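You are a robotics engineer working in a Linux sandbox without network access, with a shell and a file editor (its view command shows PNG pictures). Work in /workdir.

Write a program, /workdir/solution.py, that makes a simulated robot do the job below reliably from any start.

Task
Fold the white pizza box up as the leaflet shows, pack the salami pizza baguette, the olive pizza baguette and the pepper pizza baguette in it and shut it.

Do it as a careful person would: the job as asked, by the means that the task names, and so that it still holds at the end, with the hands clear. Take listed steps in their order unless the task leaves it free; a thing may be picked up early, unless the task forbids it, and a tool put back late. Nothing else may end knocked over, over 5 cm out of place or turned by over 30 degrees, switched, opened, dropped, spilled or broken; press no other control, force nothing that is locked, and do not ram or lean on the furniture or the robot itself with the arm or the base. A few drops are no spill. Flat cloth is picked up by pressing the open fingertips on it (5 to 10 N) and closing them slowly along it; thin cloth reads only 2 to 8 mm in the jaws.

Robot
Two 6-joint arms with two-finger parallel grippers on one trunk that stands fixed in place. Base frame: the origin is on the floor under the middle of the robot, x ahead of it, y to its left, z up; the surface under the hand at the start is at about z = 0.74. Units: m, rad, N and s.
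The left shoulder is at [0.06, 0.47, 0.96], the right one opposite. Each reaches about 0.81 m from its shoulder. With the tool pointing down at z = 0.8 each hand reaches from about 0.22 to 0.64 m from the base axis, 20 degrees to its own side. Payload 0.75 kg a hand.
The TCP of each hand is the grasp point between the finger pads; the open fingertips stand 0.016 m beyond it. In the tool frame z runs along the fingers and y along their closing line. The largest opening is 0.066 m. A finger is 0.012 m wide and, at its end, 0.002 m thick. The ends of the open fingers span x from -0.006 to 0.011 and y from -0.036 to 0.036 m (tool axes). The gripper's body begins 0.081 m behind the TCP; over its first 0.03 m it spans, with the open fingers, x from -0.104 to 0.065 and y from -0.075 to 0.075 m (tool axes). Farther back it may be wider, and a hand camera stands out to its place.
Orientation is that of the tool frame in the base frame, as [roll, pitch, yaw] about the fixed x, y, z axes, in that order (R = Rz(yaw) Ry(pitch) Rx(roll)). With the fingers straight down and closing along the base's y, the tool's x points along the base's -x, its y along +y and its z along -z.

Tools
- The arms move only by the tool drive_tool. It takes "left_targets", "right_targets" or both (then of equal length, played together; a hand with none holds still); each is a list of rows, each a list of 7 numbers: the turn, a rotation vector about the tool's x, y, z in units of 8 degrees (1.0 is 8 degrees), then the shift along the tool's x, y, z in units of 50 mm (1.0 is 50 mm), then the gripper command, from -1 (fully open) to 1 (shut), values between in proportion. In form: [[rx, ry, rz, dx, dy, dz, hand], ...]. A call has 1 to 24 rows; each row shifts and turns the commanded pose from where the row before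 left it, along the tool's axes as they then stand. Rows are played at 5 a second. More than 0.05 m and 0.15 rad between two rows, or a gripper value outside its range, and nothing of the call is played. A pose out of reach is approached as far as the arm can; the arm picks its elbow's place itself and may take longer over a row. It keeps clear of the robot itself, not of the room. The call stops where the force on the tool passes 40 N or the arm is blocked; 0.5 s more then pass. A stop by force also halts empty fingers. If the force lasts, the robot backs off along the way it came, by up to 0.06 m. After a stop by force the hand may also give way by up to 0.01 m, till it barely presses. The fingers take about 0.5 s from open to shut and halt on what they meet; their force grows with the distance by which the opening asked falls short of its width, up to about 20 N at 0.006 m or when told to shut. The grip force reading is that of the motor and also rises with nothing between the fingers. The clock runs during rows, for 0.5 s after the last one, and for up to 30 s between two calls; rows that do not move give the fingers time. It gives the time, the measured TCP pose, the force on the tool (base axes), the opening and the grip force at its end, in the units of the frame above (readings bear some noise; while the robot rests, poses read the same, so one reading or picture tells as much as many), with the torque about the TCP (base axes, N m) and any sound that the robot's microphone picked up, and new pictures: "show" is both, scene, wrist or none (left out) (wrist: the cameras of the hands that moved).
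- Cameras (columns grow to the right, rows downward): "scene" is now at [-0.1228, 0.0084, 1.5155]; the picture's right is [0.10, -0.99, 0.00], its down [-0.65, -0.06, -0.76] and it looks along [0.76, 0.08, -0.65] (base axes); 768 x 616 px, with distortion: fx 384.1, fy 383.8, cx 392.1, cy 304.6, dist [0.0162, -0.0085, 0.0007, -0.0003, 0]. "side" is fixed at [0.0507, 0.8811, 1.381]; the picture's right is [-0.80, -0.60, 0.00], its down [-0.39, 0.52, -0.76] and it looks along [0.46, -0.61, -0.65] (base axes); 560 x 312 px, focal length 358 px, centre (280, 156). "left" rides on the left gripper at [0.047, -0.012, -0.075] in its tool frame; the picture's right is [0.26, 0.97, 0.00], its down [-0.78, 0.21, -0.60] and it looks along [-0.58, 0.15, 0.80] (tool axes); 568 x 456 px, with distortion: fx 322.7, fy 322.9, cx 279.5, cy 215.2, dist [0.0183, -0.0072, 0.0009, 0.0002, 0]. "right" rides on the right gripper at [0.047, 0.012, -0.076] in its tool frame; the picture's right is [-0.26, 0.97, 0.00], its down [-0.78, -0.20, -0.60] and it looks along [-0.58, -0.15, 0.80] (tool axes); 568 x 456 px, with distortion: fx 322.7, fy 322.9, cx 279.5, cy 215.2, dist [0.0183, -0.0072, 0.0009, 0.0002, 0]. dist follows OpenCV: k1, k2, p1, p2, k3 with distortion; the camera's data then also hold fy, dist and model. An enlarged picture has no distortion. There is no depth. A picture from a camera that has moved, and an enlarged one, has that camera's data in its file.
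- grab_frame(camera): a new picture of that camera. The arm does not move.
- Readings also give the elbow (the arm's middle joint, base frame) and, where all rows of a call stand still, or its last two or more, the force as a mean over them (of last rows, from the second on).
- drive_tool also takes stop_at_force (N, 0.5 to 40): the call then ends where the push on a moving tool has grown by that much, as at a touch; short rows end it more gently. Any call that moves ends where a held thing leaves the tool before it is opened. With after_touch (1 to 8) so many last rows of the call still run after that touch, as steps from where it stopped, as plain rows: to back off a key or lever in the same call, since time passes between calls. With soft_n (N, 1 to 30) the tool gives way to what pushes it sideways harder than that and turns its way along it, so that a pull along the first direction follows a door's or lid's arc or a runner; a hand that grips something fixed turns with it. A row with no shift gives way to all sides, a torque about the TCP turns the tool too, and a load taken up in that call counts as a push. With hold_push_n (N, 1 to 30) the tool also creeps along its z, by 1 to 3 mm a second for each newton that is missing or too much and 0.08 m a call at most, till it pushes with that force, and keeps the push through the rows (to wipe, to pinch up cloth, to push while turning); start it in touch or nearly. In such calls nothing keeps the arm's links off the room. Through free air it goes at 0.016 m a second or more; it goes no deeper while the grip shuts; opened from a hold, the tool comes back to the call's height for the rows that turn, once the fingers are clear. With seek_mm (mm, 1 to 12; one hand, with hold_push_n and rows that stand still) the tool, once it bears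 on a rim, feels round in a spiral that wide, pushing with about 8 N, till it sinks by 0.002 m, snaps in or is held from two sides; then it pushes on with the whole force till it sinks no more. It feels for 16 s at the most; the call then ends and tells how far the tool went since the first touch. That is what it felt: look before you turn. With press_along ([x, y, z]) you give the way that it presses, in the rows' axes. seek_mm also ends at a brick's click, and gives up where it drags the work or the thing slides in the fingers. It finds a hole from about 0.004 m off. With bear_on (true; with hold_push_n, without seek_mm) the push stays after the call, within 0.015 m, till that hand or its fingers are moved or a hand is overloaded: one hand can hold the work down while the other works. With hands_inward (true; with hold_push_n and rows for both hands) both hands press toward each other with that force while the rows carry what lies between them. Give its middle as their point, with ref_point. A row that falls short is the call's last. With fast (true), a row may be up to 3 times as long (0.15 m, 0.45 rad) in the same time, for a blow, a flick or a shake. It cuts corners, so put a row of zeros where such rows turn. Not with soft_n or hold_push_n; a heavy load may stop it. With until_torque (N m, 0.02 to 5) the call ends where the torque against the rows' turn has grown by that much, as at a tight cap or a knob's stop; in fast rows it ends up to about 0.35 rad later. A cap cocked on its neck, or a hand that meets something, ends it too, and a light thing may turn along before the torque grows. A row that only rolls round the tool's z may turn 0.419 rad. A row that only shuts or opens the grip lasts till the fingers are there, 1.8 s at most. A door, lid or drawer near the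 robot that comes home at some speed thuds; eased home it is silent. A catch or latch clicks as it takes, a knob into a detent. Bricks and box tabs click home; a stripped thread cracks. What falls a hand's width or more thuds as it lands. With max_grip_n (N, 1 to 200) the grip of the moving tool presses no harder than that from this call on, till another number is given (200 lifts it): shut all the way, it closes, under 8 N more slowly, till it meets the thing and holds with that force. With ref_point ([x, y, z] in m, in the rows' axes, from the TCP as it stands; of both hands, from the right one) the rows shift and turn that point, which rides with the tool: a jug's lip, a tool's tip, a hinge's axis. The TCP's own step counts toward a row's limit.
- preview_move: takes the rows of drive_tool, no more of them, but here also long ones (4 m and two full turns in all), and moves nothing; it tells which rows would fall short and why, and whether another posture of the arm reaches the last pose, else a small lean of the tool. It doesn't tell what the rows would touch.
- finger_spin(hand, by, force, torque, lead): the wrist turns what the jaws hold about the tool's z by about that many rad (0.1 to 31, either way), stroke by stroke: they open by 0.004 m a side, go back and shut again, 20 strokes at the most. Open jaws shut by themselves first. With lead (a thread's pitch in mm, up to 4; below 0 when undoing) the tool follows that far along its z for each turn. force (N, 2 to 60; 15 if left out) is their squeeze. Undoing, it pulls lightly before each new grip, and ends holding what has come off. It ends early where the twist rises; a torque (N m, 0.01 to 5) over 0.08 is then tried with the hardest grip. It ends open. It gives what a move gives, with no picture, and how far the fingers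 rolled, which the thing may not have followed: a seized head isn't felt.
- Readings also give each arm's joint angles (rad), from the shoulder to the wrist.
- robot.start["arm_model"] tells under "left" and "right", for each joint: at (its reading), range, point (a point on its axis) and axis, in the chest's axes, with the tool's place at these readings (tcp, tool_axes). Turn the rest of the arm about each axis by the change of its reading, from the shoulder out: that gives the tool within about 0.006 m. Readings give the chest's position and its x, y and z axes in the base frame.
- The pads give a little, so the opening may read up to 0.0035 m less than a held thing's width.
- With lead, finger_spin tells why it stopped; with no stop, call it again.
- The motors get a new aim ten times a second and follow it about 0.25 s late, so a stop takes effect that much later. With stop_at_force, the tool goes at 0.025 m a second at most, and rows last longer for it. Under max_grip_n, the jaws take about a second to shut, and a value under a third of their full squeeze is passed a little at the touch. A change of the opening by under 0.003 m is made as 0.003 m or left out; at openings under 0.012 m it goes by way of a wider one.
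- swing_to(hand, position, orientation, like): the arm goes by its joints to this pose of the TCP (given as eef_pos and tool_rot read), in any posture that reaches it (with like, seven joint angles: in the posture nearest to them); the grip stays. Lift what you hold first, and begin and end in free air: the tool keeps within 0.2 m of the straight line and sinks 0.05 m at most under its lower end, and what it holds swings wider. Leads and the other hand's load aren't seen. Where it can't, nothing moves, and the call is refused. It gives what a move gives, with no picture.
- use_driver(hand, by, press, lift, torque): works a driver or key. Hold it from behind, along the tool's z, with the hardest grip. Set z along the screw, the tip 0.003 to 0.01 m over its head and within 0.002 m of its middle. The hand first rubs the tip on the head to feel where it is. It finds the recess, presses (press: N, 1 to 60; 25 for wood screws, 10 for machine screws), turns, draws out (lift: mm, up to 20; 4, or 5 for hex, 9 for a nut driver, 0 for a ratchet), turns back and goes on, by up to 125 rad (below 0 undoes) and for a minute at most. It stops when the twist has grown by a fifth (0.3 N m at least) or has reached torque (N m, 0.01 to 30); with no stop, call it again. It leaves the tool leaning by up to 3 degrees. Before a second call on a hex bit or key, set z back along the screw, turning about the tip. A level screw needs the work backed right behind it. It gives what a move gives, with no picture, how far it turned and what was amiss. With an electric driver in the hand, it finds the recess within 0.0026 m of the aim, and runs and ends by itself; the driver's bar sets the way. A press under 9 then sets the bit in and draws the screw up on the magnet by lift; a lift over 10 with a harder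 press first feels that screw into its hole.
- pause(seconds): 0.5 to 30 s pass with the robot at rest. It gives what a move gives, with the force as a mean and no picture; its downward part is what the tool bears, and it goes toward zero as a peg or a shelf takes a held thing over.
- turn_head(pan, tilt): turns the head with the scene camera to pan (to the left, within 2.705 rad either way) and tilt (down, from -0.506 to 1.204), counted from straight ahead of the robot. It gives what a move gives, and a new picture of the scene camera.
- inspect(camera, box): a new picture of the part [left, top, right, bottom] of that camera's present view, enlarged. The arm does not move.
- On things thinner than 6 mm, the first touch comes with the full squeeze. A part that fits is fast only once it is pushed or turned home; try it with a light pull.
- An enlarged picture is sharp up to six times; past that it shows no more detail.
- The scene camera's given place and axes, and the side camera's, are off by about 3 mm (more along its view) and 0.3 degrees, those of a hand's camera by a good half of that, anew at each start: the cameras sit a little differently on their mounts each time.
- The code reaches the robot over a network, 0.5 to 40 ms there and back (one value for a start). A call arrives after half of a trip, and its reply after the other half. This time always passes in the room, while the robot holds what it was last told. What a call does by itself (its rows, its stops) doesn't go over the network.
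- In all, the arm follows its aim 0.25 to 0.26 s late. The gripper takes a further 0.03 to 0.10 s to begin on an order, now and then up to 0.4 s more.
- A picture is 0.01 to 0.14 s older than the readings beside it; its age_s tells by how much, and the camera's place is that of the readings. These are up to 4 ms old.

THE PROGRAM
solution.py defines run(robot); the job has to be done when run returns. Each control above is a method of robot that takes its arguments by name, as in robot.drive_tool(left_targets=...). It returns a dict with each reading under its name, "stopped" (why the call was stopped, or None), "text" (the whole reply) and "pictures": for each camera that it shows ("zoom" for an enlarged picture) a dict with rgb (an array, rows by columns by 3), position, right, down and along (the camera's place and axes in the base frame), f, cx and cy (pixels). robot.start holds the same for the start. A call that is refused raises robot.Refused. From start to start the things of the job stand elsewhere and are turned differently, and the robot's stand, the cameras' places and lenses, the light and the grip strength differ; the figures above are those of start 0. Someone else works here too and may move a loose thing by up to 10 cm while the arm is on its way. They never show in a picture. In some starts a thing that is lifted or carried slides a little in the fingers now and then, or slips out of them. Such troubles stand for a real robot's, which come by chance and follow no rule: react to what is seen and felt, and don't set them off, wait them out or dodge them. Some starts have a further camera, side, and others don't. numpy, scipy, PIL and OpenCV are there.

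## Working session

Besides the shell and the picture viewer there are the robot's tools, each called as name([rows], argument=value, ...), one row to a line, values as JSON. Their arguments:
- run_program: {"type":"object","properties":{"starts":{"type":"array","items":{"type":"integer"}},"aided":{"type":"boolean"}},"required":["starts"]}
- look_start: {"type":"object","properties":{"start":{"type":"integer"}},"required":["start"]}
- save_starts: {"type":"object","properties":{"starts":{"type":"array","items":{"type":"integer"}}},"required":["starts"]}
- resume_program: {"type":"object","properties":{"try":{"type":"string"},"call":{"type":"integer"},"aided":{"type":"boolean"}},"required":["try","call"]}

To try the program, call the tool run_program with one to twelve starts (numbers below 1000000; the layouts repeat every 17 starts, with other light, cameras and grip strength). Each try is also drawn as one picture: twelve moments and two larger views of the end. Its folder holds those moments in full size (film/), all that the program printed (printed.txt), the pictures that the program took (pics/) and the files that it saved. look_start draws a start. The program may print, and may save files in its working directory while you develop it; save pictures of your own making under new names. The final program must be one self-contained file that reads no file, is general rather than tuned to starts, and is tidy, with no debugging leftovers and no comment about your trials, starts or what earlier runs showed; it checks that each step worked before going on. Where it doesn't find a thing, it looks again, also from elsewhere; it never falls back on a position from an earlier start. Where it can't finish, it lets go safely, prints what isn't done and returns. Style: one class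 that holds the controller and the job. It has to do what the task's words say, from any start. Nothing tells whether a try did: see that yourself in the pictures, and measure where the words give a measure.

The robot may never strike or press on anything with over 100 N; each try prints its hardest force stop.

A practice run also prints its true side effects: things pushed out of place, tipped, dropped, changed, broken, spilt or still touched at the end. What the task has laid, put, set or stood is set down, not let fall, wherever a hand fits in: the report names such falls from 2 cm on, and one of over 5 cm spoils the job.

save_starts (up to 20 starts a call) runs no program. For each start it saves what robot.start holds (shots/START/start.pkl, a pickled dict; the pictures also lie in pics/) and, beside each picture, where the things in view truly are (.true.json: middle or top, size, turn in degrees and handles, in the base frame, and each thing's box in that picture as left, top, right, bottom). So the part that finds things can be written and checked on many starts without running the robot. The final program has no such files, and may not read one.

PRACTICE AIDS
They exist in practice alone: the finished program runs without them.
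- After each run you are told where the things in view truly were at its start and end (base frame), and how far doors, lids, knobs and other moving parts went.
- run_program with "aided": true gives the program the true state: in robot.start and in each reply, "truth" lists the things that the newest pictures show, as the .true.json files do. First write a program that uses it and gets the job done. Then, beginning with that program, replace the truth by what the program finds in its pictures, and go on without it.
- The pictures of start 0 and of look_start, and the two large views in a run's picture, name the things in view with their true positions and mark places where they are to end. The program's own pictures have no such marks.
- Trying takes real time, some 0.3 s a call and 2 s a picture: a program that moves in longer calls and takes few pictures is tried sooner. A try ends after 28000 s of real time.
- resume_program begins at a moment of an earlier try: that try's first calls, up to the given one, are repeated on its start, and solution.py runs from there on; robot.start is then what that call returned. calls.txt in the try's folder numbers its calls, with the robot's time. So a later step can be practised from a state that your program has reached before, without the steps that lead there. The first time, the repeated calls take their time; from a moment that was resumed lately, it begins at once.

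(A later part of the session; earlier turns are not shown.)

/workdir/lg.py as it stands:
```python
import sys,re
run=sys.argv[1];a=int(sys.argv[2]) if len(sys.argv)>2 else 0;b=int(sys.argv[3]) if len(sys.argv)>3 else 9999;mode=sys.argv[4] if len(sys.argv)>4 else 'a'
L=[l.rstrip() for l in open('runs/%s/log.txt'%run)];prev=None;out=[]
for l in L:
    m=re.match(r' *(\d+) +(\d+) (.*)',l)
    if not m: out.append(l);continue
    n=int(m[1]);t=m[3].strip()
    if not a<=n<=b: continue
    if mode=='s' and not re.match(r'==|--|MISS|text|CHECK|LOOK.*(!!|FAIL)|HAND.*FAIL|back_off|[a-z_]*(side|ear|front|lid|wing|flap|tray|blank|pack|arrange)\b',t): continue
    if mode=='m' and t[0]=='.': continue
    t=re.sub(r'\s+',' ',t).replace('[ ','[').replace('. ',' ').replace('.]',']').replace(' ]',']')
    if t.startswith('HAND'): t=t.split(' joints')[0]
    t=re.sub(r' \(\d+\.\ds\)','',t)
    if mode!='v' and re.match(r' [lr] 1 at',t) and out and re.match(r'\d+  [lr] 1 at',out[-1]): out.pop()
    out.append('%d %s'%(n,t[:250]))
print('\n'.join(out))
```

```bash
cd /workdir && python3 lg.py 065_start17 28 120 a | cut -c1-170 | grep -v 'HAND' | head -75
```

```text
28 LOOK ok 0.99 box [510 237] 8.2 err [-0.8 4.4] 0.4 |
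31  r 32 at [-311.9 -803.1 313.3] off [0.1 -0.6 1.8] 0.3° w 66.0/66 F [8 -4 2]
32 CHECKPOINT 1 call 32
32 == 1 raise the near side wall
32 -- -1 start the near side wall
32 start_near_side
32 -- -1 bring the blank to the table's edge
32 drag_blank
32 approach left [-20 85 11]
33  l 17 at [-20 84.7 66.4] off [0 -0.3 0.4] 0.2° w 60.0/60 F [-9 3 2]
34 LOOK ok 0.99 box [510 237] 8.2 err [-0.7 4.6] 0.4 |
36  l 1 at [-18.8 84.3 66.5] off [1.2 -0.7 0.5] 0.2° w 60.0/60 F [-8 3 2]
37  l 5 at [-20.1 83.4 10.8] off [-0.1 -1.6 -0.2] 0.4° w 60.0/60 F [2 -0 3]
40  l 1 at [-18.8 85.3 11.6] off [1.2 0.3 0.6] 0.2° w 60.0/60 F [-2 1 -4]
40 drag left [-32 -0 0] 8
40 press_down left 8
41  l 10 at [-9.4 79.2 3.1] off [10.6 -5.8 -7.9] 2.9° w 60.0/60 F [-8 2 15] hold_push_n
42  l 5 at [-31 82.9 3.4] off [21 -6.2 -7.6] 4.0° w 60.0/60 F [14 -2 9] hold_push_n
43  l 2 at [-39.5 82.9 3.3] off [22.9 -6.7 -7.7] 4.4° w 60.0/60 F [13 -2 11] hold_push_n
45  l 3 at [-38.3 83 61.8] off [1.3 0 -1.6] 0.2° w 60.0/60 F [-0 0 -6]
46  l 17 at [-119.5 393 313.5] off [-0.7 1.1 2.8] 0.2° w 60.0/60 F [2 -0 -4]
47 LOOK ok 0.99 box [484 237] 8.0 err [-0.5 4.6] 0.0 |
47 approach left [-130 13 1] [-130 13 66]
48  l 22 at [-129.8 11.6 67.2] off [0.4 -1.5 0.9] 0.2° w 60.0/60 F [2 -1 3]
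49 LOOK ok 0.99 box [484 237] 8.0 err [-0.4 4.5] 0.2 |
51  l 1 at [-130.1 11.6 66.7] off [0.1 -1.5 0.4] 0.5° w 60.0/60 F [-5 6 1]
52  l 6 at [-130.9 11 1.8] off [-0.7 -2.1 0.5] 0.5° w 60.0/60 F [1 -2 3]
53  l 1 at [-130.5 13.3 1.4] off [-0.3 0.2 0.1] 0.2° w 60.0/60 F [1 -3 4]
53 press_down left 6
54  l 10 at [-129.6 13.9 -3.9] off [0.6 0.8 -5.1] 0.4° w 60.0/60 F [-2 -0 11] hold_push_n
55  l 6 at [-126 14.2 -2.6] off [0.4 1.1 -4.8] 0.5° w 51.6/44 F [1 -1 8] hold_push_n max_grip_n
56  l 15 at [-121.8 15.4 20.6] off [-2.3 2.3 -5.3] 0.5° w 43.6/44 F [-5 2 15] hold_push_n
57  l 4 at [-126 12.1 19.8] off [-2 -1 -9.9] 0.2° w 65.8/66 F [10 -6 -3] max_grip_n
59  l 5 at [-126.1 12.1 66.7] off [0.7 -1 -1.3] 0.2° w 66.0/66 F [8 -6 -3]
60  l 21 at [-124.9 393.3 310.9] off [0.7 0.9 0.9] 0.3° w 66.0/66 F [-0 -0 -6]
62 LOOK ok 0.99 box [494 237] 9.1 err [-0.7 4.4] 0.1 |NS 27/?
62 start_near_side
62 -- -1 bring the blank to the table's edge
62 drag_blank
62 approach left [-20 85 11]
63  l 17 at [-18 85 66.3] off [2 -0 0.3] 0.2° w 60.0/60 F [-8 3 2]
64 LOOK ok 0.99 box [493 237] 9.1 err [-0.7 4.1] 0.2 |NS 27/28
66  l 1 at [-17.4 84.3 66.1] off [2.6 -0.7 0.1] 0.4° w 60.0/60 F [-6 2 1]
67  l 5 at [-20.2 83.8 11.1] off [-0.2 -1.2 0.1] 0.2° w 60.0/60 F [2 -0 4]
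67 drag left [-16 0 0] 8
67 press_down left 8
68  l 10 at [-19.6 83.2 2.6] off [0.4 -1.8 -8.4] 0.6° w 59.8/60 F [3 -1 10] hold_push_n
69  l 3 at [-27.4 84.7 2.8] off [7.9 -3 -8.2] 1.4° w 59.6/60 F [14 -2 9] hold_push_n
70  l 2 at [-33 85.5 2.8] off [9.9 -3.4 -8.2] 1.8° w 59.6/60 F [14 -2 10] hold_push_n
72  l 3 at [-33.1 84.8 62.6] off [-0 -0.8 -0.2] 0.2° w 60.0/60 F [-1 -0 -6]
73  l 17 at [-111.5 392.9 311.5] off [0.4 -0.8 1.4] 0.1° w 60.0/60 F [1 -0 -6]
74 LOOK ok 0.99 box [481 237] 9.1 err [-0.4 4.1] 0.1 |NS 27/?
74 approach left [-130 13 1] [-130 13 66]
75  l 22 at [-129.2 11.9 67] off [1.1 -1.1 0.7] 0.3° w 60.0/60 F [1 -1 4]
76 LOOK ok 0.99 box [481 237] 9.1 err [-0.6 4.1] 0.2 |NS 27/28
78  l 1 at [-129.9 12.4 65.6] off [0.3 -0.6 -0.6] 0.3° w 60.0/60 F [-1 1 1]
79  l 6 at [-130.5 11.3 1.9] off [-0.3 -1.7 0.6] 0.2° w 60.0/60 F [1 -2 3]
81  l 1 at [-130.4 13.3 0.3] off [-0.1 0.3 -0.9] 0.2° w 60.0/60 F [4 -3 -4]
81 press_down left 6
82  l 10 at [-127.5 9.5 -4.1] off [2.8 -3.5 -5.3] 1.4° w 60.0/60 F [-1 1 12] hold_push_n
83  l 9 at [-118.9 10 -1.1] off [2.4 -3.1 -4.4] 1.4° w 35.8/34 F [-3 4 13] hold_push_n max_grip_n
84  l 15 at [-113.6 10.7 15.6] off [0.3 -2.4 -4.9] 1.2° w 33.6/34 F [-8 5 14] hold_push_n
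85  l 4 at [-118.7 6.2 17.9] off [-1.7 -6.8 -8.3] 1.1° w 64.4/66 F [5 -6 8] max_grip_n
87  l 5 at [-118.2 13.3 67.9] off [0.7 0.3 -0.1] 0.2° w 66.0/66 F [7 -5 -3]
88  l 21 at [-114.9 392.4 310.2] off [-0.1 -1.6 0.3] 0.4° w 66.0/66 F [2 -0 -6]
90 LOOK ok 0.99 box [492 234] 9.5 err [-0.7 4.1] 0.5 |NS 43/?
90 crease_side near
90 approach left [-126 16 13]
91  l 21 at [-124.6 15.2 69.6] off [1.3 -0.3 1.5] 0.4° w 51.0/50 F [0 -2 3]
92 LOOK ok 0.99 box [492 234] 9.5 err [-0.8 4.2] 0.3 |NS 43/43
94  l 1 at [-125.4 15.4 68.6] off [0.5 -0.2 0.6] 0.3° w 51.0/50 F [1 -0 3]
95  l 5 at [-125.8 13.5 13.3] off [0.1 -2.1 0.2] 0.5° w 51.0/50 F [2 -2 4]
97  l 1 at [-126.8 15.9 11.9] off [-0.9 0.3 -1.1] 0.2° w 51.0/50 F [-2 1 -5]
98  l 15 at [-105.6 15.5 27.6] off [-0.6 -0 -1.4] 0.6° w 7.0/0 F [-8 6 2]
98 MISS the left hand doesn't hold the card < check_pinch < crease_side < raise_near_side
```

```bash
cd /workdir && for r in 17 18 19 20 22 23 24 27 29 31; do echo "#$r"; python3 lg.py 065_start$r 0 240 a | awk '/crease_side|start_far_side/{p=1} /fold_ears/{p=0} p' | grep -E 'crease_side|start_far|LOOK|l 1[345] at.*/0 F|MISS' | grep -v 'w [12]\.[0-9]/0 F.*XX' | sed -E 's/ box \[[0-9 ]*\] -?[0-9.]* err//; s/LOOK ok//; s/(NB|FB|NF|FF|FW|WT|IW|BW|LID|NW|FWi|FL) [-0-9]*\/[-0-9?!]* ?//g' | cut -c1-100 | awk '{k=$2} {print}' | grep -A3 -E 'crease_side' | grep -v '^--' | head -16; done
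```

```text
#17
90 crease_side near
92  0.99 [-0.8 4.2] 0.3 |NS 43/43
98  l 15 at [-105.6 15.5 27.6] off [-0.6 -0 -1.4] 0.6° w 7.0/0 F [-8 6 2]
98 MISS the left hand doesn't hold the card < check_pinch < crease_side < raise_near_side
104  0.95 [0.8 4.7] 0.4 |NS 52/?
105  0.80 [-0.7 4.3] 0.3 |NS 52/?
105 crease_side near
107  0.89 [0.1 4.4] 0.5 |NS 52/43!!
112  l 15 at [-104.6 8.3 30.8] off [0.4 -2.2 1.8] 0.1° w 1.8/0 F [-10 5 6]
112  l 14 at [-104.6 8.3 30.8] off [0.4 -2.2 1.8] 0.1° w 1.8/0 F [-10 5 6]
112 MISS the left arm doesn't reach < play < play < follow < crease < crease_side < raise_near_side
118  0.99 [1.3 4.9] 0.9 |NS 51/?
119  0.76 [-0.2 4.4] 0.8 |NS 50/?
119 crease_side near
121  0.89 [-0.1 4.3] 0.3 |NS 51/45
125  l 15 at [-105.1 1.2 30.2] off [-0.1 -2.4 1.2] 0.3° w 5.0/0 F [-10 5 2]
#18
81 crease_side near
83  0.99 [6.7 0.8] -0.1 |NS 39/40 BOX!!
87  l 15 at [-103.4 -49.5 31.1] off [1.6 -0.8 2.1] 0.5° w 5.3/0 F [-7 5 1]
88  l 14 at [-81.3 -49.9 22] off [2.9 -1.3 2.4] 0.8° w 5.3/0 F [-9 3 6]
120 crease_side far
122  0.90 [7 1] -0.1 |NS 82/82 FS 13/15 BOX!!
128  l 15 at [109.9 -43.4 43.6] off [4.9 5 1.6] 0.6° w 3.0/0 F [16 -4 -2]
129  l 14 at [72.3 -47.1 23.7] off [0 0 0] 0.0° w 0.0/0 F [-2 -1 -1]
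152 crease_side far
154  0.88 [7.4 0.9] -0.2 |NS 84/81 FS 44/44 BOX!!
160  l 15 at [106.1 -53.9 29.1] off [1.1 0.7 0.1] 0.2° w 2.0/0 F [14 -5 -4]
161  l 14 at [85.7 -52.9 21.8] off [1.5 1.7 2.2] 0.6° w 2.7/0 F [3 0 5]
175 crease_side near
177  0.90 [6.7 0.6] -0.2 |NS 79/79 FS 86/86 BOX!!
181  l 15 at [-103.1 -59.7 29.8] off [1.9 -0.5 0.8] 0.3° w 1.8/0 F [-6 5 1]
182  l 14 at [-82 -60.4 21] off [2.3 -1.2 1.3] 1.0° w 2.2/0 F [-10 4 5]
#19
82 crease_side near
84  0.99 [1.9 -1.4] -0.0 |NS 42/43
88  l 15 at [-103.2 0.3 29.8] off [1.8 -1.8 0.8] 0.5° w 2.0/0 F [-8 4 2]
89  l 14 at [-82.8 1.1 20.1] off [1.4 -1 0.4] 0.7° w 2.3/0 F [-12 6 5]
123 crease_side far
125  0.94 [1.7 -1.1] 0.0 |NS 87/85 FS 19/21
129  l 15 at [107.2 4.4 41.6] off [2.2 0.3 4.3] 0.4° w 2.0/0 F [13 -5 0]
130  l 14 at [79.8 2.1 28.5] off [2.2 -2.1 4] 0.4° w 2.3/0 F [3 -1 8]
#20
88 crease_side near
90  1.00 [-3 2] -0.1 |NS 42/42
95  l 15 at [-105.1 47.1 28.6] off [-0.1 -0.9 -0.4] 0.3° w 4.6/0 F [-8 5 2]
96  l 14 at [-83.1 47.3 20.8] off [1.1 -0.7 1.2] 0.5° w 4.6/0 F [-11 4 6]
130 crease_side far
132  0.96 [-2.7 2.6] -0.2 |NS 83/83 FS 18/20
139  l 15 at [108.2 53.4 43.1] off [3.2 4.2 5.5] 0.9° w 2.7/0 F [14 -3 4]
140  l 14 at [78.3 47.6 29.5] off [1 -1.6 4.8] 0.7° w 2.3/0 F [-0 -2 12]
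#22
96 crease_side near
98  0.99 [0.2 2.6] 0.1 |NS 40/40
103  l 15 at [-102.5 36.7 29.9] off [2.5 -0.5 0.9] 0.6° w 6.6/0 F [-7 4 2]
104  l 14 at [-79.8 36.7 23.2] off [4.4 -0.6 3.5] 1.2° w 6.3/0 F [-8 5 9]
137 crease_side far
139  0.95 [0.7 2.2] -0.1 |NS 76/79 FS 19/20
143  l 15 at [106.7 38.9 38.7] off [1.7 1.4 2.2] 0.5° w 2.1/0 F [12 -4 -1]
144  l 14 at [79.5 38.4 25.8] off [1.4 1 1.7] 0.4° w 3.0/0 F [2 0 4]
158 crease_side near
160  0.96 [-0.3 2.5] 0.2 |NS 76/78 FS 84/85
164  l 15 at [-103.3 35.2 30.4] off [1.7 -0.8 1.4] 0.7° w 1.8/0 F [-6 4 1]
165  l 14 at [-82.1 34.9 20.4] off [2.2 -1.1 0.7] 0.8° w 2.4/0 F [-9 3 5]
#23
91 crease_side near
93  0.98 [1.5 -0.7] -0.1 |NS 40/39
100  l 15 at [-105.7 26.2 29.5] off [-0.7 -2.2 0.5] 0.4° w 1.9/0 F [-7 5 4]
101  l 14 at [-83.1 27.8 20.7] off [1.2 -0.6 1.1] 0.4° w 2.4/0 F [-13 5 8]
135 crease_side far
137  0.98 [1.1 -0.4] -0.1 |NS 86/87 FS 18/20
142  l 15 at [109.8 34.6 41.9] off [4.8 0.8 4.4] 0.7° w 2.2/0 F [12 -5 -0]
143  l 14 at [79.6 32.5 28.3] off [2.3 -1.3 3.6] 0.4° w 2.4/0 F [0 -0 10]
#24
85 crease_side near
87  0.99 [0 -1.7] 0.0 |NS 40/41
91  l 15 at [-102.8 -30.2 30.7] off [2.2 -0.8 1.7] 0.2° w 2.0/0 F [-5 1 3]
92  l 14 at [-81.6 -30.2 20.9] off [2.7 -0.8 1.3] 1.1° w 2.4/0 F [-15 6 6]
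125 crease_side far
127  0.84 [4.4 -1.8] 0.5 |NS 80/88!! FS 23/21 
133  l 15 at [106.5 -25.9 32] off [1.5 1.6 -3.4] 0.6° w 0.0/0 F [13 -6 -4]
133 MISS the left hand doesn't hold the card < check_pinch < crease_side < raise_far_side
144  0.91 [0.2 -1.5] 0.0 |NS 82/84 FS 19/?
145  0.98 [0.1 -1.7] 0.0 |NS 83/84 FS 19/?
145 start_far_side
155 crease_side far
157  1.00 [0.1 -1.7] -0.1 |NS 87/86 FS 18/20
161  l 15 at [107 -32 39.4] off [2 0.4 2.3] 0.1° w 2.0/0 F [13 -4 -4]
162  l 14 at [79.8 -32.5 27.2] off [2.1 -0.2 2.8] 0.3° w 2.7/0 F [2 1 6]
#27
80 crease_side near
82  0.98 [2.7 -0.2] 0.1 |NS 42/42
89  l 15 at [-103.5 -77.5 30] off [1.5 -2.5 1] 0.1° w 6.0/0 F [-7 4 2]
90  l 14 at [-80.3 -75.7 21.9] off [3.9 -0.7 2.2] 1.0° w 6.5/0 F [-8 4 8]
126 crease_side far
128  0.98 [3.6 0.1] -0.0 |NS 80/80 FS 14/15
134  l 15 at [103.7 -73.8 35.6] off [-1.3 1.2 -5.4] 0.5° w 0.0/0 F [13 -5 -3]
134 MISS the left hand doesn't hold the card < check_pinch < crease_side < raise_far_side
145  0.93 [4 0.3] 0.0 |NS 76/78 FS 12/?
146  0.97 [3 -0.2] -0.0 |NS 78/78 FS 13/?
146 start_far_side
156 crease_side far
158  0.98 [3.3 0] 0.0 |NS 81/80 FS 13/14
162  l 15 at [105.7 -75.8 41.1] off [0.7 -0.8 -0.2] 0.3° w 0.0/0 F [13 -6 -4]
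162 MISS the left hand doesn't hold the card < check_pinch < crease_side < raise_far_side
173  0.93 [4 0.7] 0.2 |NS 75/78 FS 11/?
#29
121 crease_side near
123  0.99 [-0.6 2.1] 0.2 |NS 43/43
127  l 15 at [-104.9 58.6 29.1] off [0.1 -1.4 0.1] 0.4° w 5.3/0 F [-5 6 1]
128  l 14 at [-82.1 58.4 19.5] off [2.1 -1.6 -0.1] 0.7° w 2.5/0 F [-13 9 6]
163 crease_side far
166  0.98 [-0.3 1.5] 0.1 |NS 86/86 FS 18/20
170  l 15 at [108 61.3 39.8] off [3 1.3 2.4] 0.7° w 1.9/0 F [12 -7 -3]
171  l 14 at [78.9 60.8 25.7] off [1.5 0.8 1] 0.2° w 2.5/0 F [2 -0 5]
#31
82 crease_side near
84  0.99 [-0.5 -0.7] -0.1 |NS 41/42
89  l 15 at [-105.5 59.4 28.4] off [-0.5 -0.6 -0.6] 0.1° w 5.6/0 F [-8 5 2]
90  l 14 at [-84 58.1 19.1] off [0.2 -1.9 -0.5] 0.3° w 2.6/0 F [-14 5 7]
123 crease_side far
125  0.88 [0.1 -0.6] -0.1 |NS 86/86 FS 18/21
129  l 15 at [109.5 62.7 43.1] off [4.5 2.7 5.9] 0.8° w 2.6/0 F [15 -3 0]
130  l 14 at [79 57.2 29.2] off [1.3 -2.8 4.8] 0.5° w 2.6/0 F [-1 0 9]
```

```bash
cd /workdir && python3 lg.py 065_start31 0 999 a | awk '/== 8/{p=1} p' | cut -c1-200 | grep -v 'HAND' | sed -E 's/\|NS.*BW/| BW/' | head -75
```

```text
405 == 8 let go of the box
405 release_box
406  r 1 at [-106.3 -44.8 31.2] off [0.2 0.2 3.2] 0.9° w 2.0/0 F [-5 -12 9]
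406 let_go right
407  r 3 at [-108.1 -42.7 30.5] off [-1.6 2.3 2.5] 0.5° w 25.7/26 F [-5 -10 9] max_grip_n
408  r 4 at [-108.2 -101.4 70.6] off [-1.7 -1.5 -8.5] 1.6° w 25.7/26 F [6 10 -5]
410  r 35 at [-96.5 -782.3 312.4] off [-1.8 0.8 1.1] 0.4° w 29.0/30 F [1 1 4]
411 LOOK ok 0.84 box [419 168] 0.2 err [-0.7 -0.3] 0.2 | BW 37/? LID 12/13 NW 86/87 FWi 85/86 FL 85/85
412 CHECKPOINT 9 call 412
412 == 9 pack the salami baguette
413 FOOD salami [443 -218] 92 err [2 -2] -2 | olive [523 -218] 92 err [2 -2] 0 | pepper [605 -218] 88 err [4 -2] -2 | tray [520 -218] 2
413 pack salami
414 LOOK ok 0.83 box [419 168] 0.2 err [-0.9 -0.4] 0.2 | BW 37/? LID 12/13 NW 86/87 FWi 85/86 FL 85/85
415 FOOD salami [443 -220] 92 err [2 -4] -2 | olive [523 -220] 92 err [2 -4] 0 | pepper [603 -220] 88 err [2 -4] -2 | tray [519 -219] 2
415 arrange
415 hold_box [378 7] 0.006
415 approach right [-106 -45 28]
417  r 35 at [-105.9 -83.1 65.3] off [0.6 2.2 -0.2] 0.3° w 29.0/30 F [-5 -7 3]
418 LOOK ok 0.84 box [419 168] 0.2 err [-0.5 -0.1] -0.3 | BW 37/36 LID 12/? NW 86/? FWi 85/? FL 85/85
420  r 1 at [-107.5 -83.9 63] off [-1 1.3 -2.5] 0.7° w 29.0/30 F [4 7 -6]
421  r 5 at [-105.7 -43.2 29.7] off [0.8 1.8 1.7] 0.4° w 28.7/30 F [-5 -10 5]
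424  r 1 at [-106.5 -43.9 29.6] off [0 1.1 1.6] 0.1° w 29.0/30 F [6 9 -3]
424 pinch right
425  r 5 at [-105.2 -44.6 29.8] off [1.3 0.4 1.8] 0.5° w 2.0/0 F [6 9 -0]
426  r 1 at [-105.2 -44.6 29.8] off [1.3 0.4 1.8] 0.5° w 2.0/0 F [6 8 -0]
426 carry [378 7]
427  r 21 at [-149.5 -202.2 29.8] off [-1.1 2.4 1.8] 0.4° w 2.0/0 F [4 8 0]
428  r 1 at [-106.6 -42.3 30.1] off [-0.1 2.7 5.1] 0.7° w 1.7/0 F [-7 -8 16]
429 LOOK ok 0.89 box [380 9] -0.7 err [-0.5 0.1] -0.3 | BW 36/35 LID 13/? NW 86/87 FWi 84/? FL 84/?
429 release_box
430  r 1 at [-106.6 -43.5 29.3] off [-0.1 1.5 1.3] 0.2° w 2.0/0 F [-2 -5 1]
430 let_go right
431  r 3 at [-107.4 -43.1 29.3] off [-0.9 1.9 1.3] 0.3° w 25.7/26 F [-2 -1 -2] max_grip_n
432  r 3 at [-110.3 -101.3 71.9] off [-3.8 -1.5 -7.2] 1.2° w 25.7/26 F [5 6 -6]
434  r 35 at [-67.2 -615.4 314.1] off [-1 0.5 2.9] 0.4° w 29.0/30 F [-4 3 -3]
435 LOOK ok 0.82 box [385 7] 0.0 err [-1.5 -0.3] 0.0 | BW 36/? LID 13/? NW 86/? FWi 85/? FL 84/85
436 FOOD salami [443 -219] 92 err [2 -3] -2 | olive [523 -219] 92 err [2 -3] 0 | pepper [605 -219] 88 err [4 -3] -2 | tray [520 -218] 2
436 grasp_baguette right [443 -219 740] 18
438  r 25 at [61.1 -223.3 88.7] off [3.7 2.3 0.9] 0.5° w 63.4/66 F [-8 -4 1]
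439 SIGHT moved [-2 3 0] 4
440  r 5 at [56.6 -221.8 34.9] off [1.2 0.9 -0.8] 0.1° w 63.4/66 F [3 0 3]
443  r 1 at [53.8 -222.8 33.9] off [-1.6 -0.2 -1.8] 0.5° w 63.4/66 F [-0 -0 -5]
444  r 5 at [53.7 -222.2 7.2] off [-1.7 0.4 -0.5] 0.4° w 64.4/66 F [2 1 3]
445  r 8 at [53.9 -222.2 7.1] off [-1.5 0.4 -0.6] 0.4° w 49.5/0 F [-1 -1 8] max_grip_n
446  r 7 at [52.5 -222.4 85.2] off [-2.9 0.3 -2.6] 0.3° w 49.5/0 F [-1 -0 -6]
447  r 16 at [51.8 5.4 81.6] off [-3.2 -1.6 -5.1] 0.7° w 49.5/0 F [-12 -14 -1]
448 LOOK ok 0.79 box [385 7] 0.0 err [-1.2 -0.3] -0.3 | BW 36/35 LID 13/? NW 86/? FWi 85/86 FL 84/?
449  r 1 at [50.9 5.1 79.1] off [-4.1 -1.9 -7.7] 1.0° w 49.5/0 F [-1 -1 1]
450 LOOK ok 0.80 box [385 6] 0.0 err [-1.2 -0.3] -0.3 | BW 36/35 LID 13/? NW 86/? FWi 85/86 FL 84/?
451  r 5 at [51.9 6 32.6] off [-3.1 -1 -4.2] 0.6° w 49.5/0 F [2 2 2]
454  r 1 at [55.7 6.4 34.5] off [0.7 -0.6 -2.2] 0.3° w 49.5/0 F [5 5 -6]
455  r 7 at [54.5 7.2 6.6] off [-0.5 0.2 -0.2] 0.4° w 49.5/0 F [-0 0 3]
456  r 4 at [54.2 7.6 6.5] off [-0.8 0.6 -0.3] 0.5° w 57.4/58 F [-10 -10 5] max_grip_n
457  r 7 at [56.5 7.3 89] off [1.5 0.3 2.2] 0.5° w 57.4/58 F [-0 -1 -5]
459  r 28 at [-81.7 -612.4 311.6] off [-1.7 0.6 0.4] 0.3° w 57.4/58 F [7 -4 2]
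460 LOOK ok 0.88 box [388 7] -0.2 err [-1 -0.8] -0.2 | BW 35/? LID 13/? NW 86/87 FWi 85/? FL 83/85
461 FOOD salami [443 12] 88 err [1 -1] 0 | olive [523 -220] 92 err [2 -4] 0 | pepper [603 -220] 88 err [2 -4] -2 | tray [519 -219] 2
462 CHECKPOINT 10 call 462
462 == 10 pack the olive baguette
463 FOOD salami [443 11] 88 err [1 -2] 0 | olive [523 -219] 92 err [2 -3] 0 | pepper [603 -219] 88 err [2 -3] -2 | tray [520 -218] 2
463 pack olive
464 LOOK ok 0.83 box [388 7] -0.1 err [-0.8 -0.9] -0.1 | BW 35/? LID 13/? NW 86/87 FWi 85/? FL 83/85
465 FOOD salami [443 12] 88 err [1 -1] 0 | olive [523 -220] 92 err [2 -4] 0 | pepper [603 -220] 88 err [2 -4] -2 | tray [519 -219] 2
465 grasp_baguette right [523 -220 740] 0
467  r 27 at [136.5 -224.4 88] off [1.1 2.6 1.5] 0.7° w 63.4/66 F [-6 -3 2]
468 SIGHT moved [-2 5 0] 1
469  r 5 at [132.8 -220.8 33.3] off [-0.6 1.2 -1.2] 0.4° w 63.4/66 F [3 2 2]
472  r 1 at [133.9 -222 34.5] off [0.5 -0 -0] 0.2° w 63.4/66 F [6 4 -5]
473  r 5 at [131.7 -222.2 4.9] off [-1.6 -0.2 -1.6] 0.2° w 65.3/66 F [4 2 12]
474  r 8 at [133.2 -222.1 5.2] off [-0.2 -0.1 -1.3] 0.2° w 40.3/0 F [-3 -2 7] max_grip_n
475  r 7 at [131.4 -222.3 82.8] off [-1.9 -0.3 -3.7] 0.2° w 40.6/0 F [-1 -2 -7]
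476  r 19 at [-19.6 6.4 81.6] off [-1.6 -0.6 -3.9] 0.2° w 40.6/0 F [-11 -17 -2]
477 LOOK ok 0.82 box [388 7] -0.1 err [-1.3 -0.6] -0.3 | BW 35/35 LID 13/13 NW 86/? FWi 85/? FL 84/?
478  r 1 at [-19.3 7 82] off [-1.3 -0 -3.5] 0.2° w 40.6/0 F [-10 -17 -2]
479 LOOK ok 0.82 box [388 7] -0.1 err [-1.4 -0.6] -0.3 | BW 36/35 LID 12/13 NW 86/? FWi 85/? FL 84/?
```

```bash
cd /workdir && python3 lg.py 065_start23 549 760 a | cut -c1-180 | grep -v -E 'HAND|film|-- -1' | sed -E 's/\|NS.*BW/| BW/' | head -130
```

```text
549 CHECKPOINT 9 call 549
549 == 9 pack the salami baguette
550 FOOD salami [417 -114] 92 err [3 -2] -1 | pepper [579 -118] 88 err [5 -2] -1 | olive [497 -116] 92 err [3 -2] 1 | tray [496 -116] 0
550 pack salami
551 LOOK ok 0.89 box [405 179] -1.6 err [0.7 1.2] -0.6 | BW 40/37 LID 10/14 NW 84/86 FWi 87/86 FL 84/84
552 FOOD salami [417 -114] 92 err [3 -2] -1 | pepper [579 -118] 88 err [5 -2] -1 | olive [497 -116] 92 err [3 -2] 1 | tray [495 -115] 0
552 arrange
552 hold_box [378 107] 0.006
552 approach right [-106 -45 28]
554  r 36 at [-104.9 -84.9 65.2] off [1.6 0.3 -0.3] 0.2° w 28.8/30 F [-5 -9 4]
555 LOOK ok 0.92 box [405 179] -1.6 err [0.9 1.1] -0.3 | BW 40/37 LID 11/? NW 84/? FWi 87/? FL 85/84
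557  r 1 at [-105.6 -85.4 63] off [0.9 -0.2 -2.5] 0.1° w 28.8/30 F [2 1 0]
558  r 5 at [-104.9 -45.5 29.1] off [1.6 -0.5 1.1] 0.4° w 28.8/30 F [-5 -10 6]
561  r 1 at [-106 -44.7 27.8] off [0.5 0.3 -0.2] 1.7° w 29.0/30 F [-0 -1 10]
561 pinch right
562  r 5 at [-106.1 -44.5 28.9] off [0.4 0.5 0.9] 0.7° w 2.6/0 F [2 0 8]
563  r 1 at [-106.1 -44.5 28.9] off [0.4 0.5 0.9] 0.7° w 2.4/0 F [2 0 8]
563 carry [378 107]
564  r 10 at [-131.7 -119.7 29.4] off [-1.2 0.9 1.4] 0.2° w 1.9/0 F [4 10 -4]
565  r 1 at [-106.7 -44.4 29.8] off [-0.2 0.6 4.8] 0.5° w 1.9/0 F [-5 -8 10]
566 LOOK ok 0.92 box [379 109] -0.7 err [2.6 2.4] -0.5 | BW 40/36 LID 9/? NW 84/86 FWi 86/? FL 84/?
566 release_box
567  r 1 at [-107.3 -45.8 30.1] off [-0.8 -0.8 2.1] 0.4° w 1.9/0 F [0 1 -4]
567 let_go right
568  r 3 at [-107.2 -44.9 30.6] off [-0.7 0.1 2.6] 0.3° w 25.9/26 F [0 -0 -4] max_grip_n
569  r 3 at [-108.3 -100.2 75.2] off [-1.8 -0.3 -4] 0.4° w 25.9/26 F [4 7 -5]
571  r 37 at [-62.6 -714.4 311.4] off [0.7 -3 1.1] 0.2° w 28.8/30 F [-6 5 -6]
572 LOOK ok 0.93 box [377 110] -0.7 err [0.4 0.7] 0.3 | BW 39/? LID 10/13 NW 84/86 FWi 87/86 FL 84/84
572 drag_tray [-62 0 0]
573 FOOD salami [417 -114] 92 err [3 -2] -1 | pepper [579 -118] 88 err [5 -2] -1 | olive [497 -116] 92 err [3 -2] 1 | tray [496 -116] 0
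575  r 29 at [86.4 -227.4 83] off [3 -2.5 1] 0.4° w 58.8/60 F [-9 -8 1]
576 SIGHT moved [-2 0 0] -2
576 SIGHT moved [-3 1 0] -1
577  r 5 at [85.2 -227.3 30.4] off [1.9 -2.4 -1.6] 0.2° w 58.8/60 F [3 2 3]
579  r 1 at [82.9 -226.2 27.5] off [-0.5 -1.3 -4.5] 0.2° w 58.8/60 F [12 10 -3]
581  r 1 at [82.5 -225.6 30.6] off [-0.8 -0.7 -1.4] 0.4° w 58.8/60 F [6 5 -4]
583  r 1 at [82.4 -224.8 30.5] off [-0.9 0.1 -1.5] 0.2° w 58.8/60 F [12 10 -4]
585  r 4 at [80.1 -224.9 9.7] off [-3.2 -0 -2.3] 0.5° w 58.8/60 F [2 3 3]
586 drag right [-62 0 0] 9
586 press_down right 9
587  r 10 at [80.5 -224.5 4.2] off [-2.9 0.4 -7.8] 0.5° w 59.3/60 F [-3 -3 12] hold_push_n
589  r 9 at [30.5 -226.3 5] off [9.6 -0.7 -7] 1.6° w 58.8/60 F [14 7 12] hold_push_n
591  r 2 at [18.4 -225.2 5.2] off [10 -0.6 -6.8] 1.7° w 58.8/60 F [14 7 14] hold_push_n
594  r 3 at [18.3 -224.9 65.6] off [0.1 0.5 0.5] 0.1° w 58.8/60 F [-1 -2 -6]
597  r 28 at [-62.1 -710.8 311.2] off [-0.2 1.3 0.9] 0.3° w 58.8/60 F [1 1 3]
598 FOOD salami [355 -114] 92 err [3 -2] 0 | pepper [517 -118] 88 err [4 -2] -1 | olive [437 -116] 92 err [4 -2] 2 | tray [433 -115] 0
599 FOOD salami [355 -114] 92 err [3 -2] 0 | pepper [517 -118] 88 err [4 -2] -1 | olive [437 -116] 92 err [4 -2] 2 | tray [434 -116] 0
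599 grasp_baguette left [355 -114 740] 26
601  l 31 at [-19.4 -225.4 86.1] off [0.3 -1.7 -2.2] 0.2° w 66.0/66 F [-7 14 2]
602 SIGHT moved [1 -1 0] -3
603  l 5 at [-18.1 -224.9 33.7] off [0.5 -0.2 -2.5] 0.1° w 66.0/66 F [2 -4 2]
606  l 1 at [-17.4 -224.9 37.4] off [1.3 -0.3 1.1] 0.4° w 66.0/66 F [12 -20 -4]
607  l 5 at [-17.9 -225.3 7.8] off [0.8 -0.6 -0.5] 0.4° w 66.0/66 F [-10 16 4]
608  l 8 at [-16.1 -226.5 8.2] off [2.6 -1.8 -0] 0.5° w 49.9/0 F [-6 9 3] max_grip_n
609  l 7 at [-17.2 -223.7 86.6] off [1.4 1 -1.7] 0.3° w 49.9/0 F [1 -1 -6]
610  l 16 at [55.4 -6.7 86.1] off [0.4 0.3 -1.2] 0.4° w 49.9/0 F [10 -8 -4]
611 LOOK ok 0.90 box [377 110] -0.7 err [0.5 0.9] -0.2 | BW 39/36 LID 10/? NW 84/? FWi 87/86 FL 84/?
612  l 1 at [55.3 -6.5 86.3] off [0.3 0.5 -1] 0.3° w 49.9/0 F [10 -8 -6]
613 LOOK ok 0.89 box [377 110] -0.7 err [0.5 0.9] -0.2 | BW 39/36 LID 10/? NW 84/? FWi 87/86 FL 84/?
614  l 5 at [56.5 -5 36.3] off [1.5 2 -0.9] 0.4° w 49.9/0 F [1 -0 3]
616  l 1 at [54.7 -7.5 37.1] off [-0.3 -0.5 -0.1] 0.3° w 49.9/0 F [-9 7 1]
617  l 7 at [56.8 -8.8 10.8] off [1.8 -1.8 3.6] 0.7° w 49.9/0 F [-5 4 2]
618  l 4 at [56.6 -9.8 10.7] off [1.6 -2.8 3.5] 0.8° w 57.8/58 F [-5 4 3] max_grip_n
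619  l 7 at [53 -8.6 89.9] off [-2 -1.6 2.6] 0.9° w 57.8/58 F [-3 1 -6]
621  l 28 at [-68.4 494.3 312.6] off [-0.4 2.6 1.8] 0.3° w 57.8/58 F [0 0 2]
622 LOOK ok 0.93 box [381 109] -1.0 err [0.9 0.4] -0.0 | BW 38/? LID 10/13 NW 84/86 FWi 87/86 FL 84/84
623 FOOD salami [437 104] 92 err [4 1] 1 | pepper [517 -118] 88 err [4 -2] -1 | olive [437 -116] 92 err [4 -2] 2 | tray [433 -115] 0
624 CHECKPOINT 10 call 624
624 == 10 pack the olive baguette
625 FOOD salami [437 102] 92 err [4 -1] 1 | pepper [517 -118] 88 err [4 -2] -1 | olive [437 -116] 92 err [4 -2] 2 | tray [434 -116] 0
625 pack olive
626 LOOK ok 0.92 box [381 109] -1.0 err [1.1 0.4] -0.0 | BW 38/? LID 11/13 NW 84/86 FWi 87/86 FL 84/84
627 FOOD salami [437 104] 92 err [4 1] 1 | pepper [517 -118] 88 err [4 -2] -1 | olive [437 -116] 92 err [4 -2] 2 | tray [433 -115] 0
627 grasp_baguette right [437 -116 740] 26
629  r 27 at [62.4 -223.8 90.7] off [2.4 1 2.4] 0.7° w 64.8/66 F [-5 -5 2]
630 SIGHT moved [-3 5 0] 1
631  r 5 at [57.4 -219.3 36.5] off [0.5 0.5 0.2] 0.1° w 64.8/66 F [2 1 4]
632  r 5 at [56.9 -218.9 9] off [-0 0.9 0.7] 0.2° w 64.8/66 F [-7 -6 3]
633  r 8 at [59.3 -217.2 9] off [2.4 2.6 0.8] 0.7° w 45.1/0 F [-4 -3 2] max_grip_n
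634  r 7 at [56.8 -219.1 85.9] off [-0.1 0.7 -2.3] 0.6° w 45.1/0 F [-2 -1 -6]
635  r 16 at [-18.9 5.6 84.3] off [-0.9 -1.4 -3] 0.6° w 45.1/0 F [-10 -18 -0]
636 LOOK ok 0.91 box [381 109] -1.0 err [0.7 0.8] -0.2 | BW 38/36 LID 11/13 NW 84/? FWi 87/? FL 84/?
637  r 1 at [-18.5 6 84.3] off [-0.5 -1 -3] 0.6° w 45.1/0 F [-10 -17 -0]
638 LOOK ok 0.92 box [381 109] -1.0 err [0.6 0.8] -0.2 | BW 38/36 LID 11/13 NW 84/? FWi 87/? FL 84/?
639  r 5 at [-18.9 6.8 32.4] off [-0.9 -0.2 -4.8] 0.3° w 45.1/0 F [3 4 3]
642  r 1 at [-17.4 6.9 34.9] off [0.6 -0.1 -2.3] 0.2° w 45.1/0 F [12 18 -6]
643  r 7 at [-16.8 10.3 10.5] off [1.2 3.3 3.2] 0.8° w 45.1/0 F [-4 -6 2]
644  r 6 at [4.5 8.2 8.3] off [0.5 1.2 1.1] 0.5° w 44.6/0 F [-7 -10 4]
645  r 4 at [4.3 8.6 7.7] off [0.3 1.6 0.5] 0.7° w 52.8/53 F [7 10 -1] max_grip_n
646  r 7 at [6.7 8 89] off [2.7 1 1.7] 0.6° w 52.8/53 F [-0 -2 -6]
648  r 32 at [-60.1 -710.8 310.4] off [1 1.4 0.1] 0.2° w 52.8/53 F [8 -3 3]
649 LOOK ok 0.92 box [381 109] -1.0 err [1.3 0.4] -0.0 | BW 38/? LID 11/13 NW 84/86 FWi 87/86 FL 84/84
650 FOOD salami [451 104] 92 err [5 -1] -1 | pepper [517 -118] 88 err [4 -2] -1 | olive [387 112] 88 err [4 0] 1 | tray [434 -116] 0
651 CHECKPOINT 11 call 651
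651 == 11 pack the pepper baguette
652 FOOD pepper [517 -118] 88 err [4 -2] -1 | salami [451 104] 92 err [5 -1] -1 | olive [387 112] 88 err [4 -0] 1 | tray [433 -115] 0
652 pack pepper
653 LOOK ok 0.92 box [381 109] -1.0 err [1.3 0.3] -0.0 | BW 38/? LID 11/13 NW 84/86 FWi 87/86 FL 84/84
654 FOOD salami [451 104] 92 err [5 -1] -1 | pepper [517 -118] 88 err [4 -2] -1 | olive [387 112] 88 err [4 0] 1 | tray [434 -116] 0
654 grasp_baguette right [517 -118 740] 18
656  r 28 at [140.2 -221.8 88.9] off [0.4 3 1.1] 0.4° w 64.8/66 F [-12 -8 0]
657 SIGHT moved [-3 3 0] 2
658  r 5 at [136.3 -221.1 34.5] off [-0.4 0.7 -1.3] 0.1° w 64.8/66 F [2 0 3]
660  r 1 at [136.8 -222 36.1] off [0 -0.2 0.4] 0.3° w 64.8/66 F [-4 -2 -4]
661  r 5 at [135.6 -221.2 6.6] off [-1.1 0.6 -1.2] 0.4° w 64.6/66 F [-2 -1 7]
662  r 8 at [136.8 -221.4 6.4] off [0 0.5 -1.3] 0.4° w 45.4/0 F [-0 -0 7] max_grip_n
663  r 7 at [136.5 -222.4 83.3] off [-0.3 -0.5 -4.5] 0.5° w 41.3/0 F [5 3 -5]
664  r 20 at [-58.4 5.4 78.1] off [-2.4 -1.6 -8.6] 0.8° w 41.0/0 F [-10 -20 -1]
665 LOOK ok 0.95 box [382 109] -1.0 err [1.3 0.6] -0.2 | BW 37/36 LID 11/? NW 84/86 FWi 87/? FL 84/?
666  r 1 at [-59 6.2 78] off [-3 -0.8 -8.7] 0.8° w 41.0/0 F [-9 -18 -1]
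667 LOOK ok 0.95 box [382 109] -1.0 err [1.2 0.6] -0.2 | BW 37/36 LID 11/? NW 84/86 FWi 87/? FL 84/?
668  r 5 at [-59 6.4 29.9] off [-3 -0.6 -6.9] 0.6° w 41.0/0 F [1 2 2]
670  r 1 at [-56.5 6.8 35.5] off [-0.5 -0.2 -1.3] 0.4° w 41.0/0 F [3 7 -3]
671  r 7 at [-56.6 7.3 8.9] off [-0.6 0.3 2.1] 0.4° w 41.3/0 F [-2 -3 9]
672  r 4 at [-56.5 7.3 8.8] off [-0.5 0.3 2] 0.5° w 49.2/49 F [2 6 -0] max_grip_n
673  r 7 at [-55.7 5.6 82.6] off [0.3 -1.4 -4.1] 0.8° w 49.2/49 F [-1 -2 -5]
675  r 32 at [-60.3 -712.9 310] off [1.3 -0.9 -0.3] 0.2° w 49.2/49 F [8 -3 2]
676 LOOK ok 0.92 box [381 109] -1.1 err [0.9 0.3] -0.1 | BW 38/? LID 11/13 NW 84/86 FWi 87/86 FL 84/84
677 FOOD salami [451 104] 92 err [5 -1] -1 | pepper [331 112] 88 err [4 1] -1 | olive [387 112] 88 err [4 -0] 1 | tray [433 -115] 0
678 CHECKPOINT 12 call 678
678 == 12 put the tray back
678 drag_tray [63 -1 -0]
679 FOOD salami [451 104] 92 err [5 -1] -1 | pepper [331 112] 88 err [4 1] -1 | olive [387 112] 88 err [4 0] 1 | tray [432 -116] 0
681  r 28 at [55.3 -223.4 84.2] off [2 1.2 2.2] 0.8° w 61.2/60 F [-4 -3 2]
683  r 5 at [53.8 -223.3 32.5] off [0.4 1.3 0.5] 0.3° w 61.2/60 F [1 2 3]
685  r 4 at [53.1 -223.7 12.1] off [-0.2 0.9 0.1] 0.3° w 61.2/60 F [2 2 3]
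686 drag right [63 -1 -0] 9
686 press_down right 9
687  r 10 at [53.5 -223.1 4.3] off [0.2 1.5 -7.7] 0.2° w 61.4/60 F [-3 -2 11] hold_push_n
689  r 10 at [111.1 -218.1 4.2] off [-5.2 6.3 -7.8] 0.4° w 61.2/60 F [-16 -10 11] hold_push_n
```

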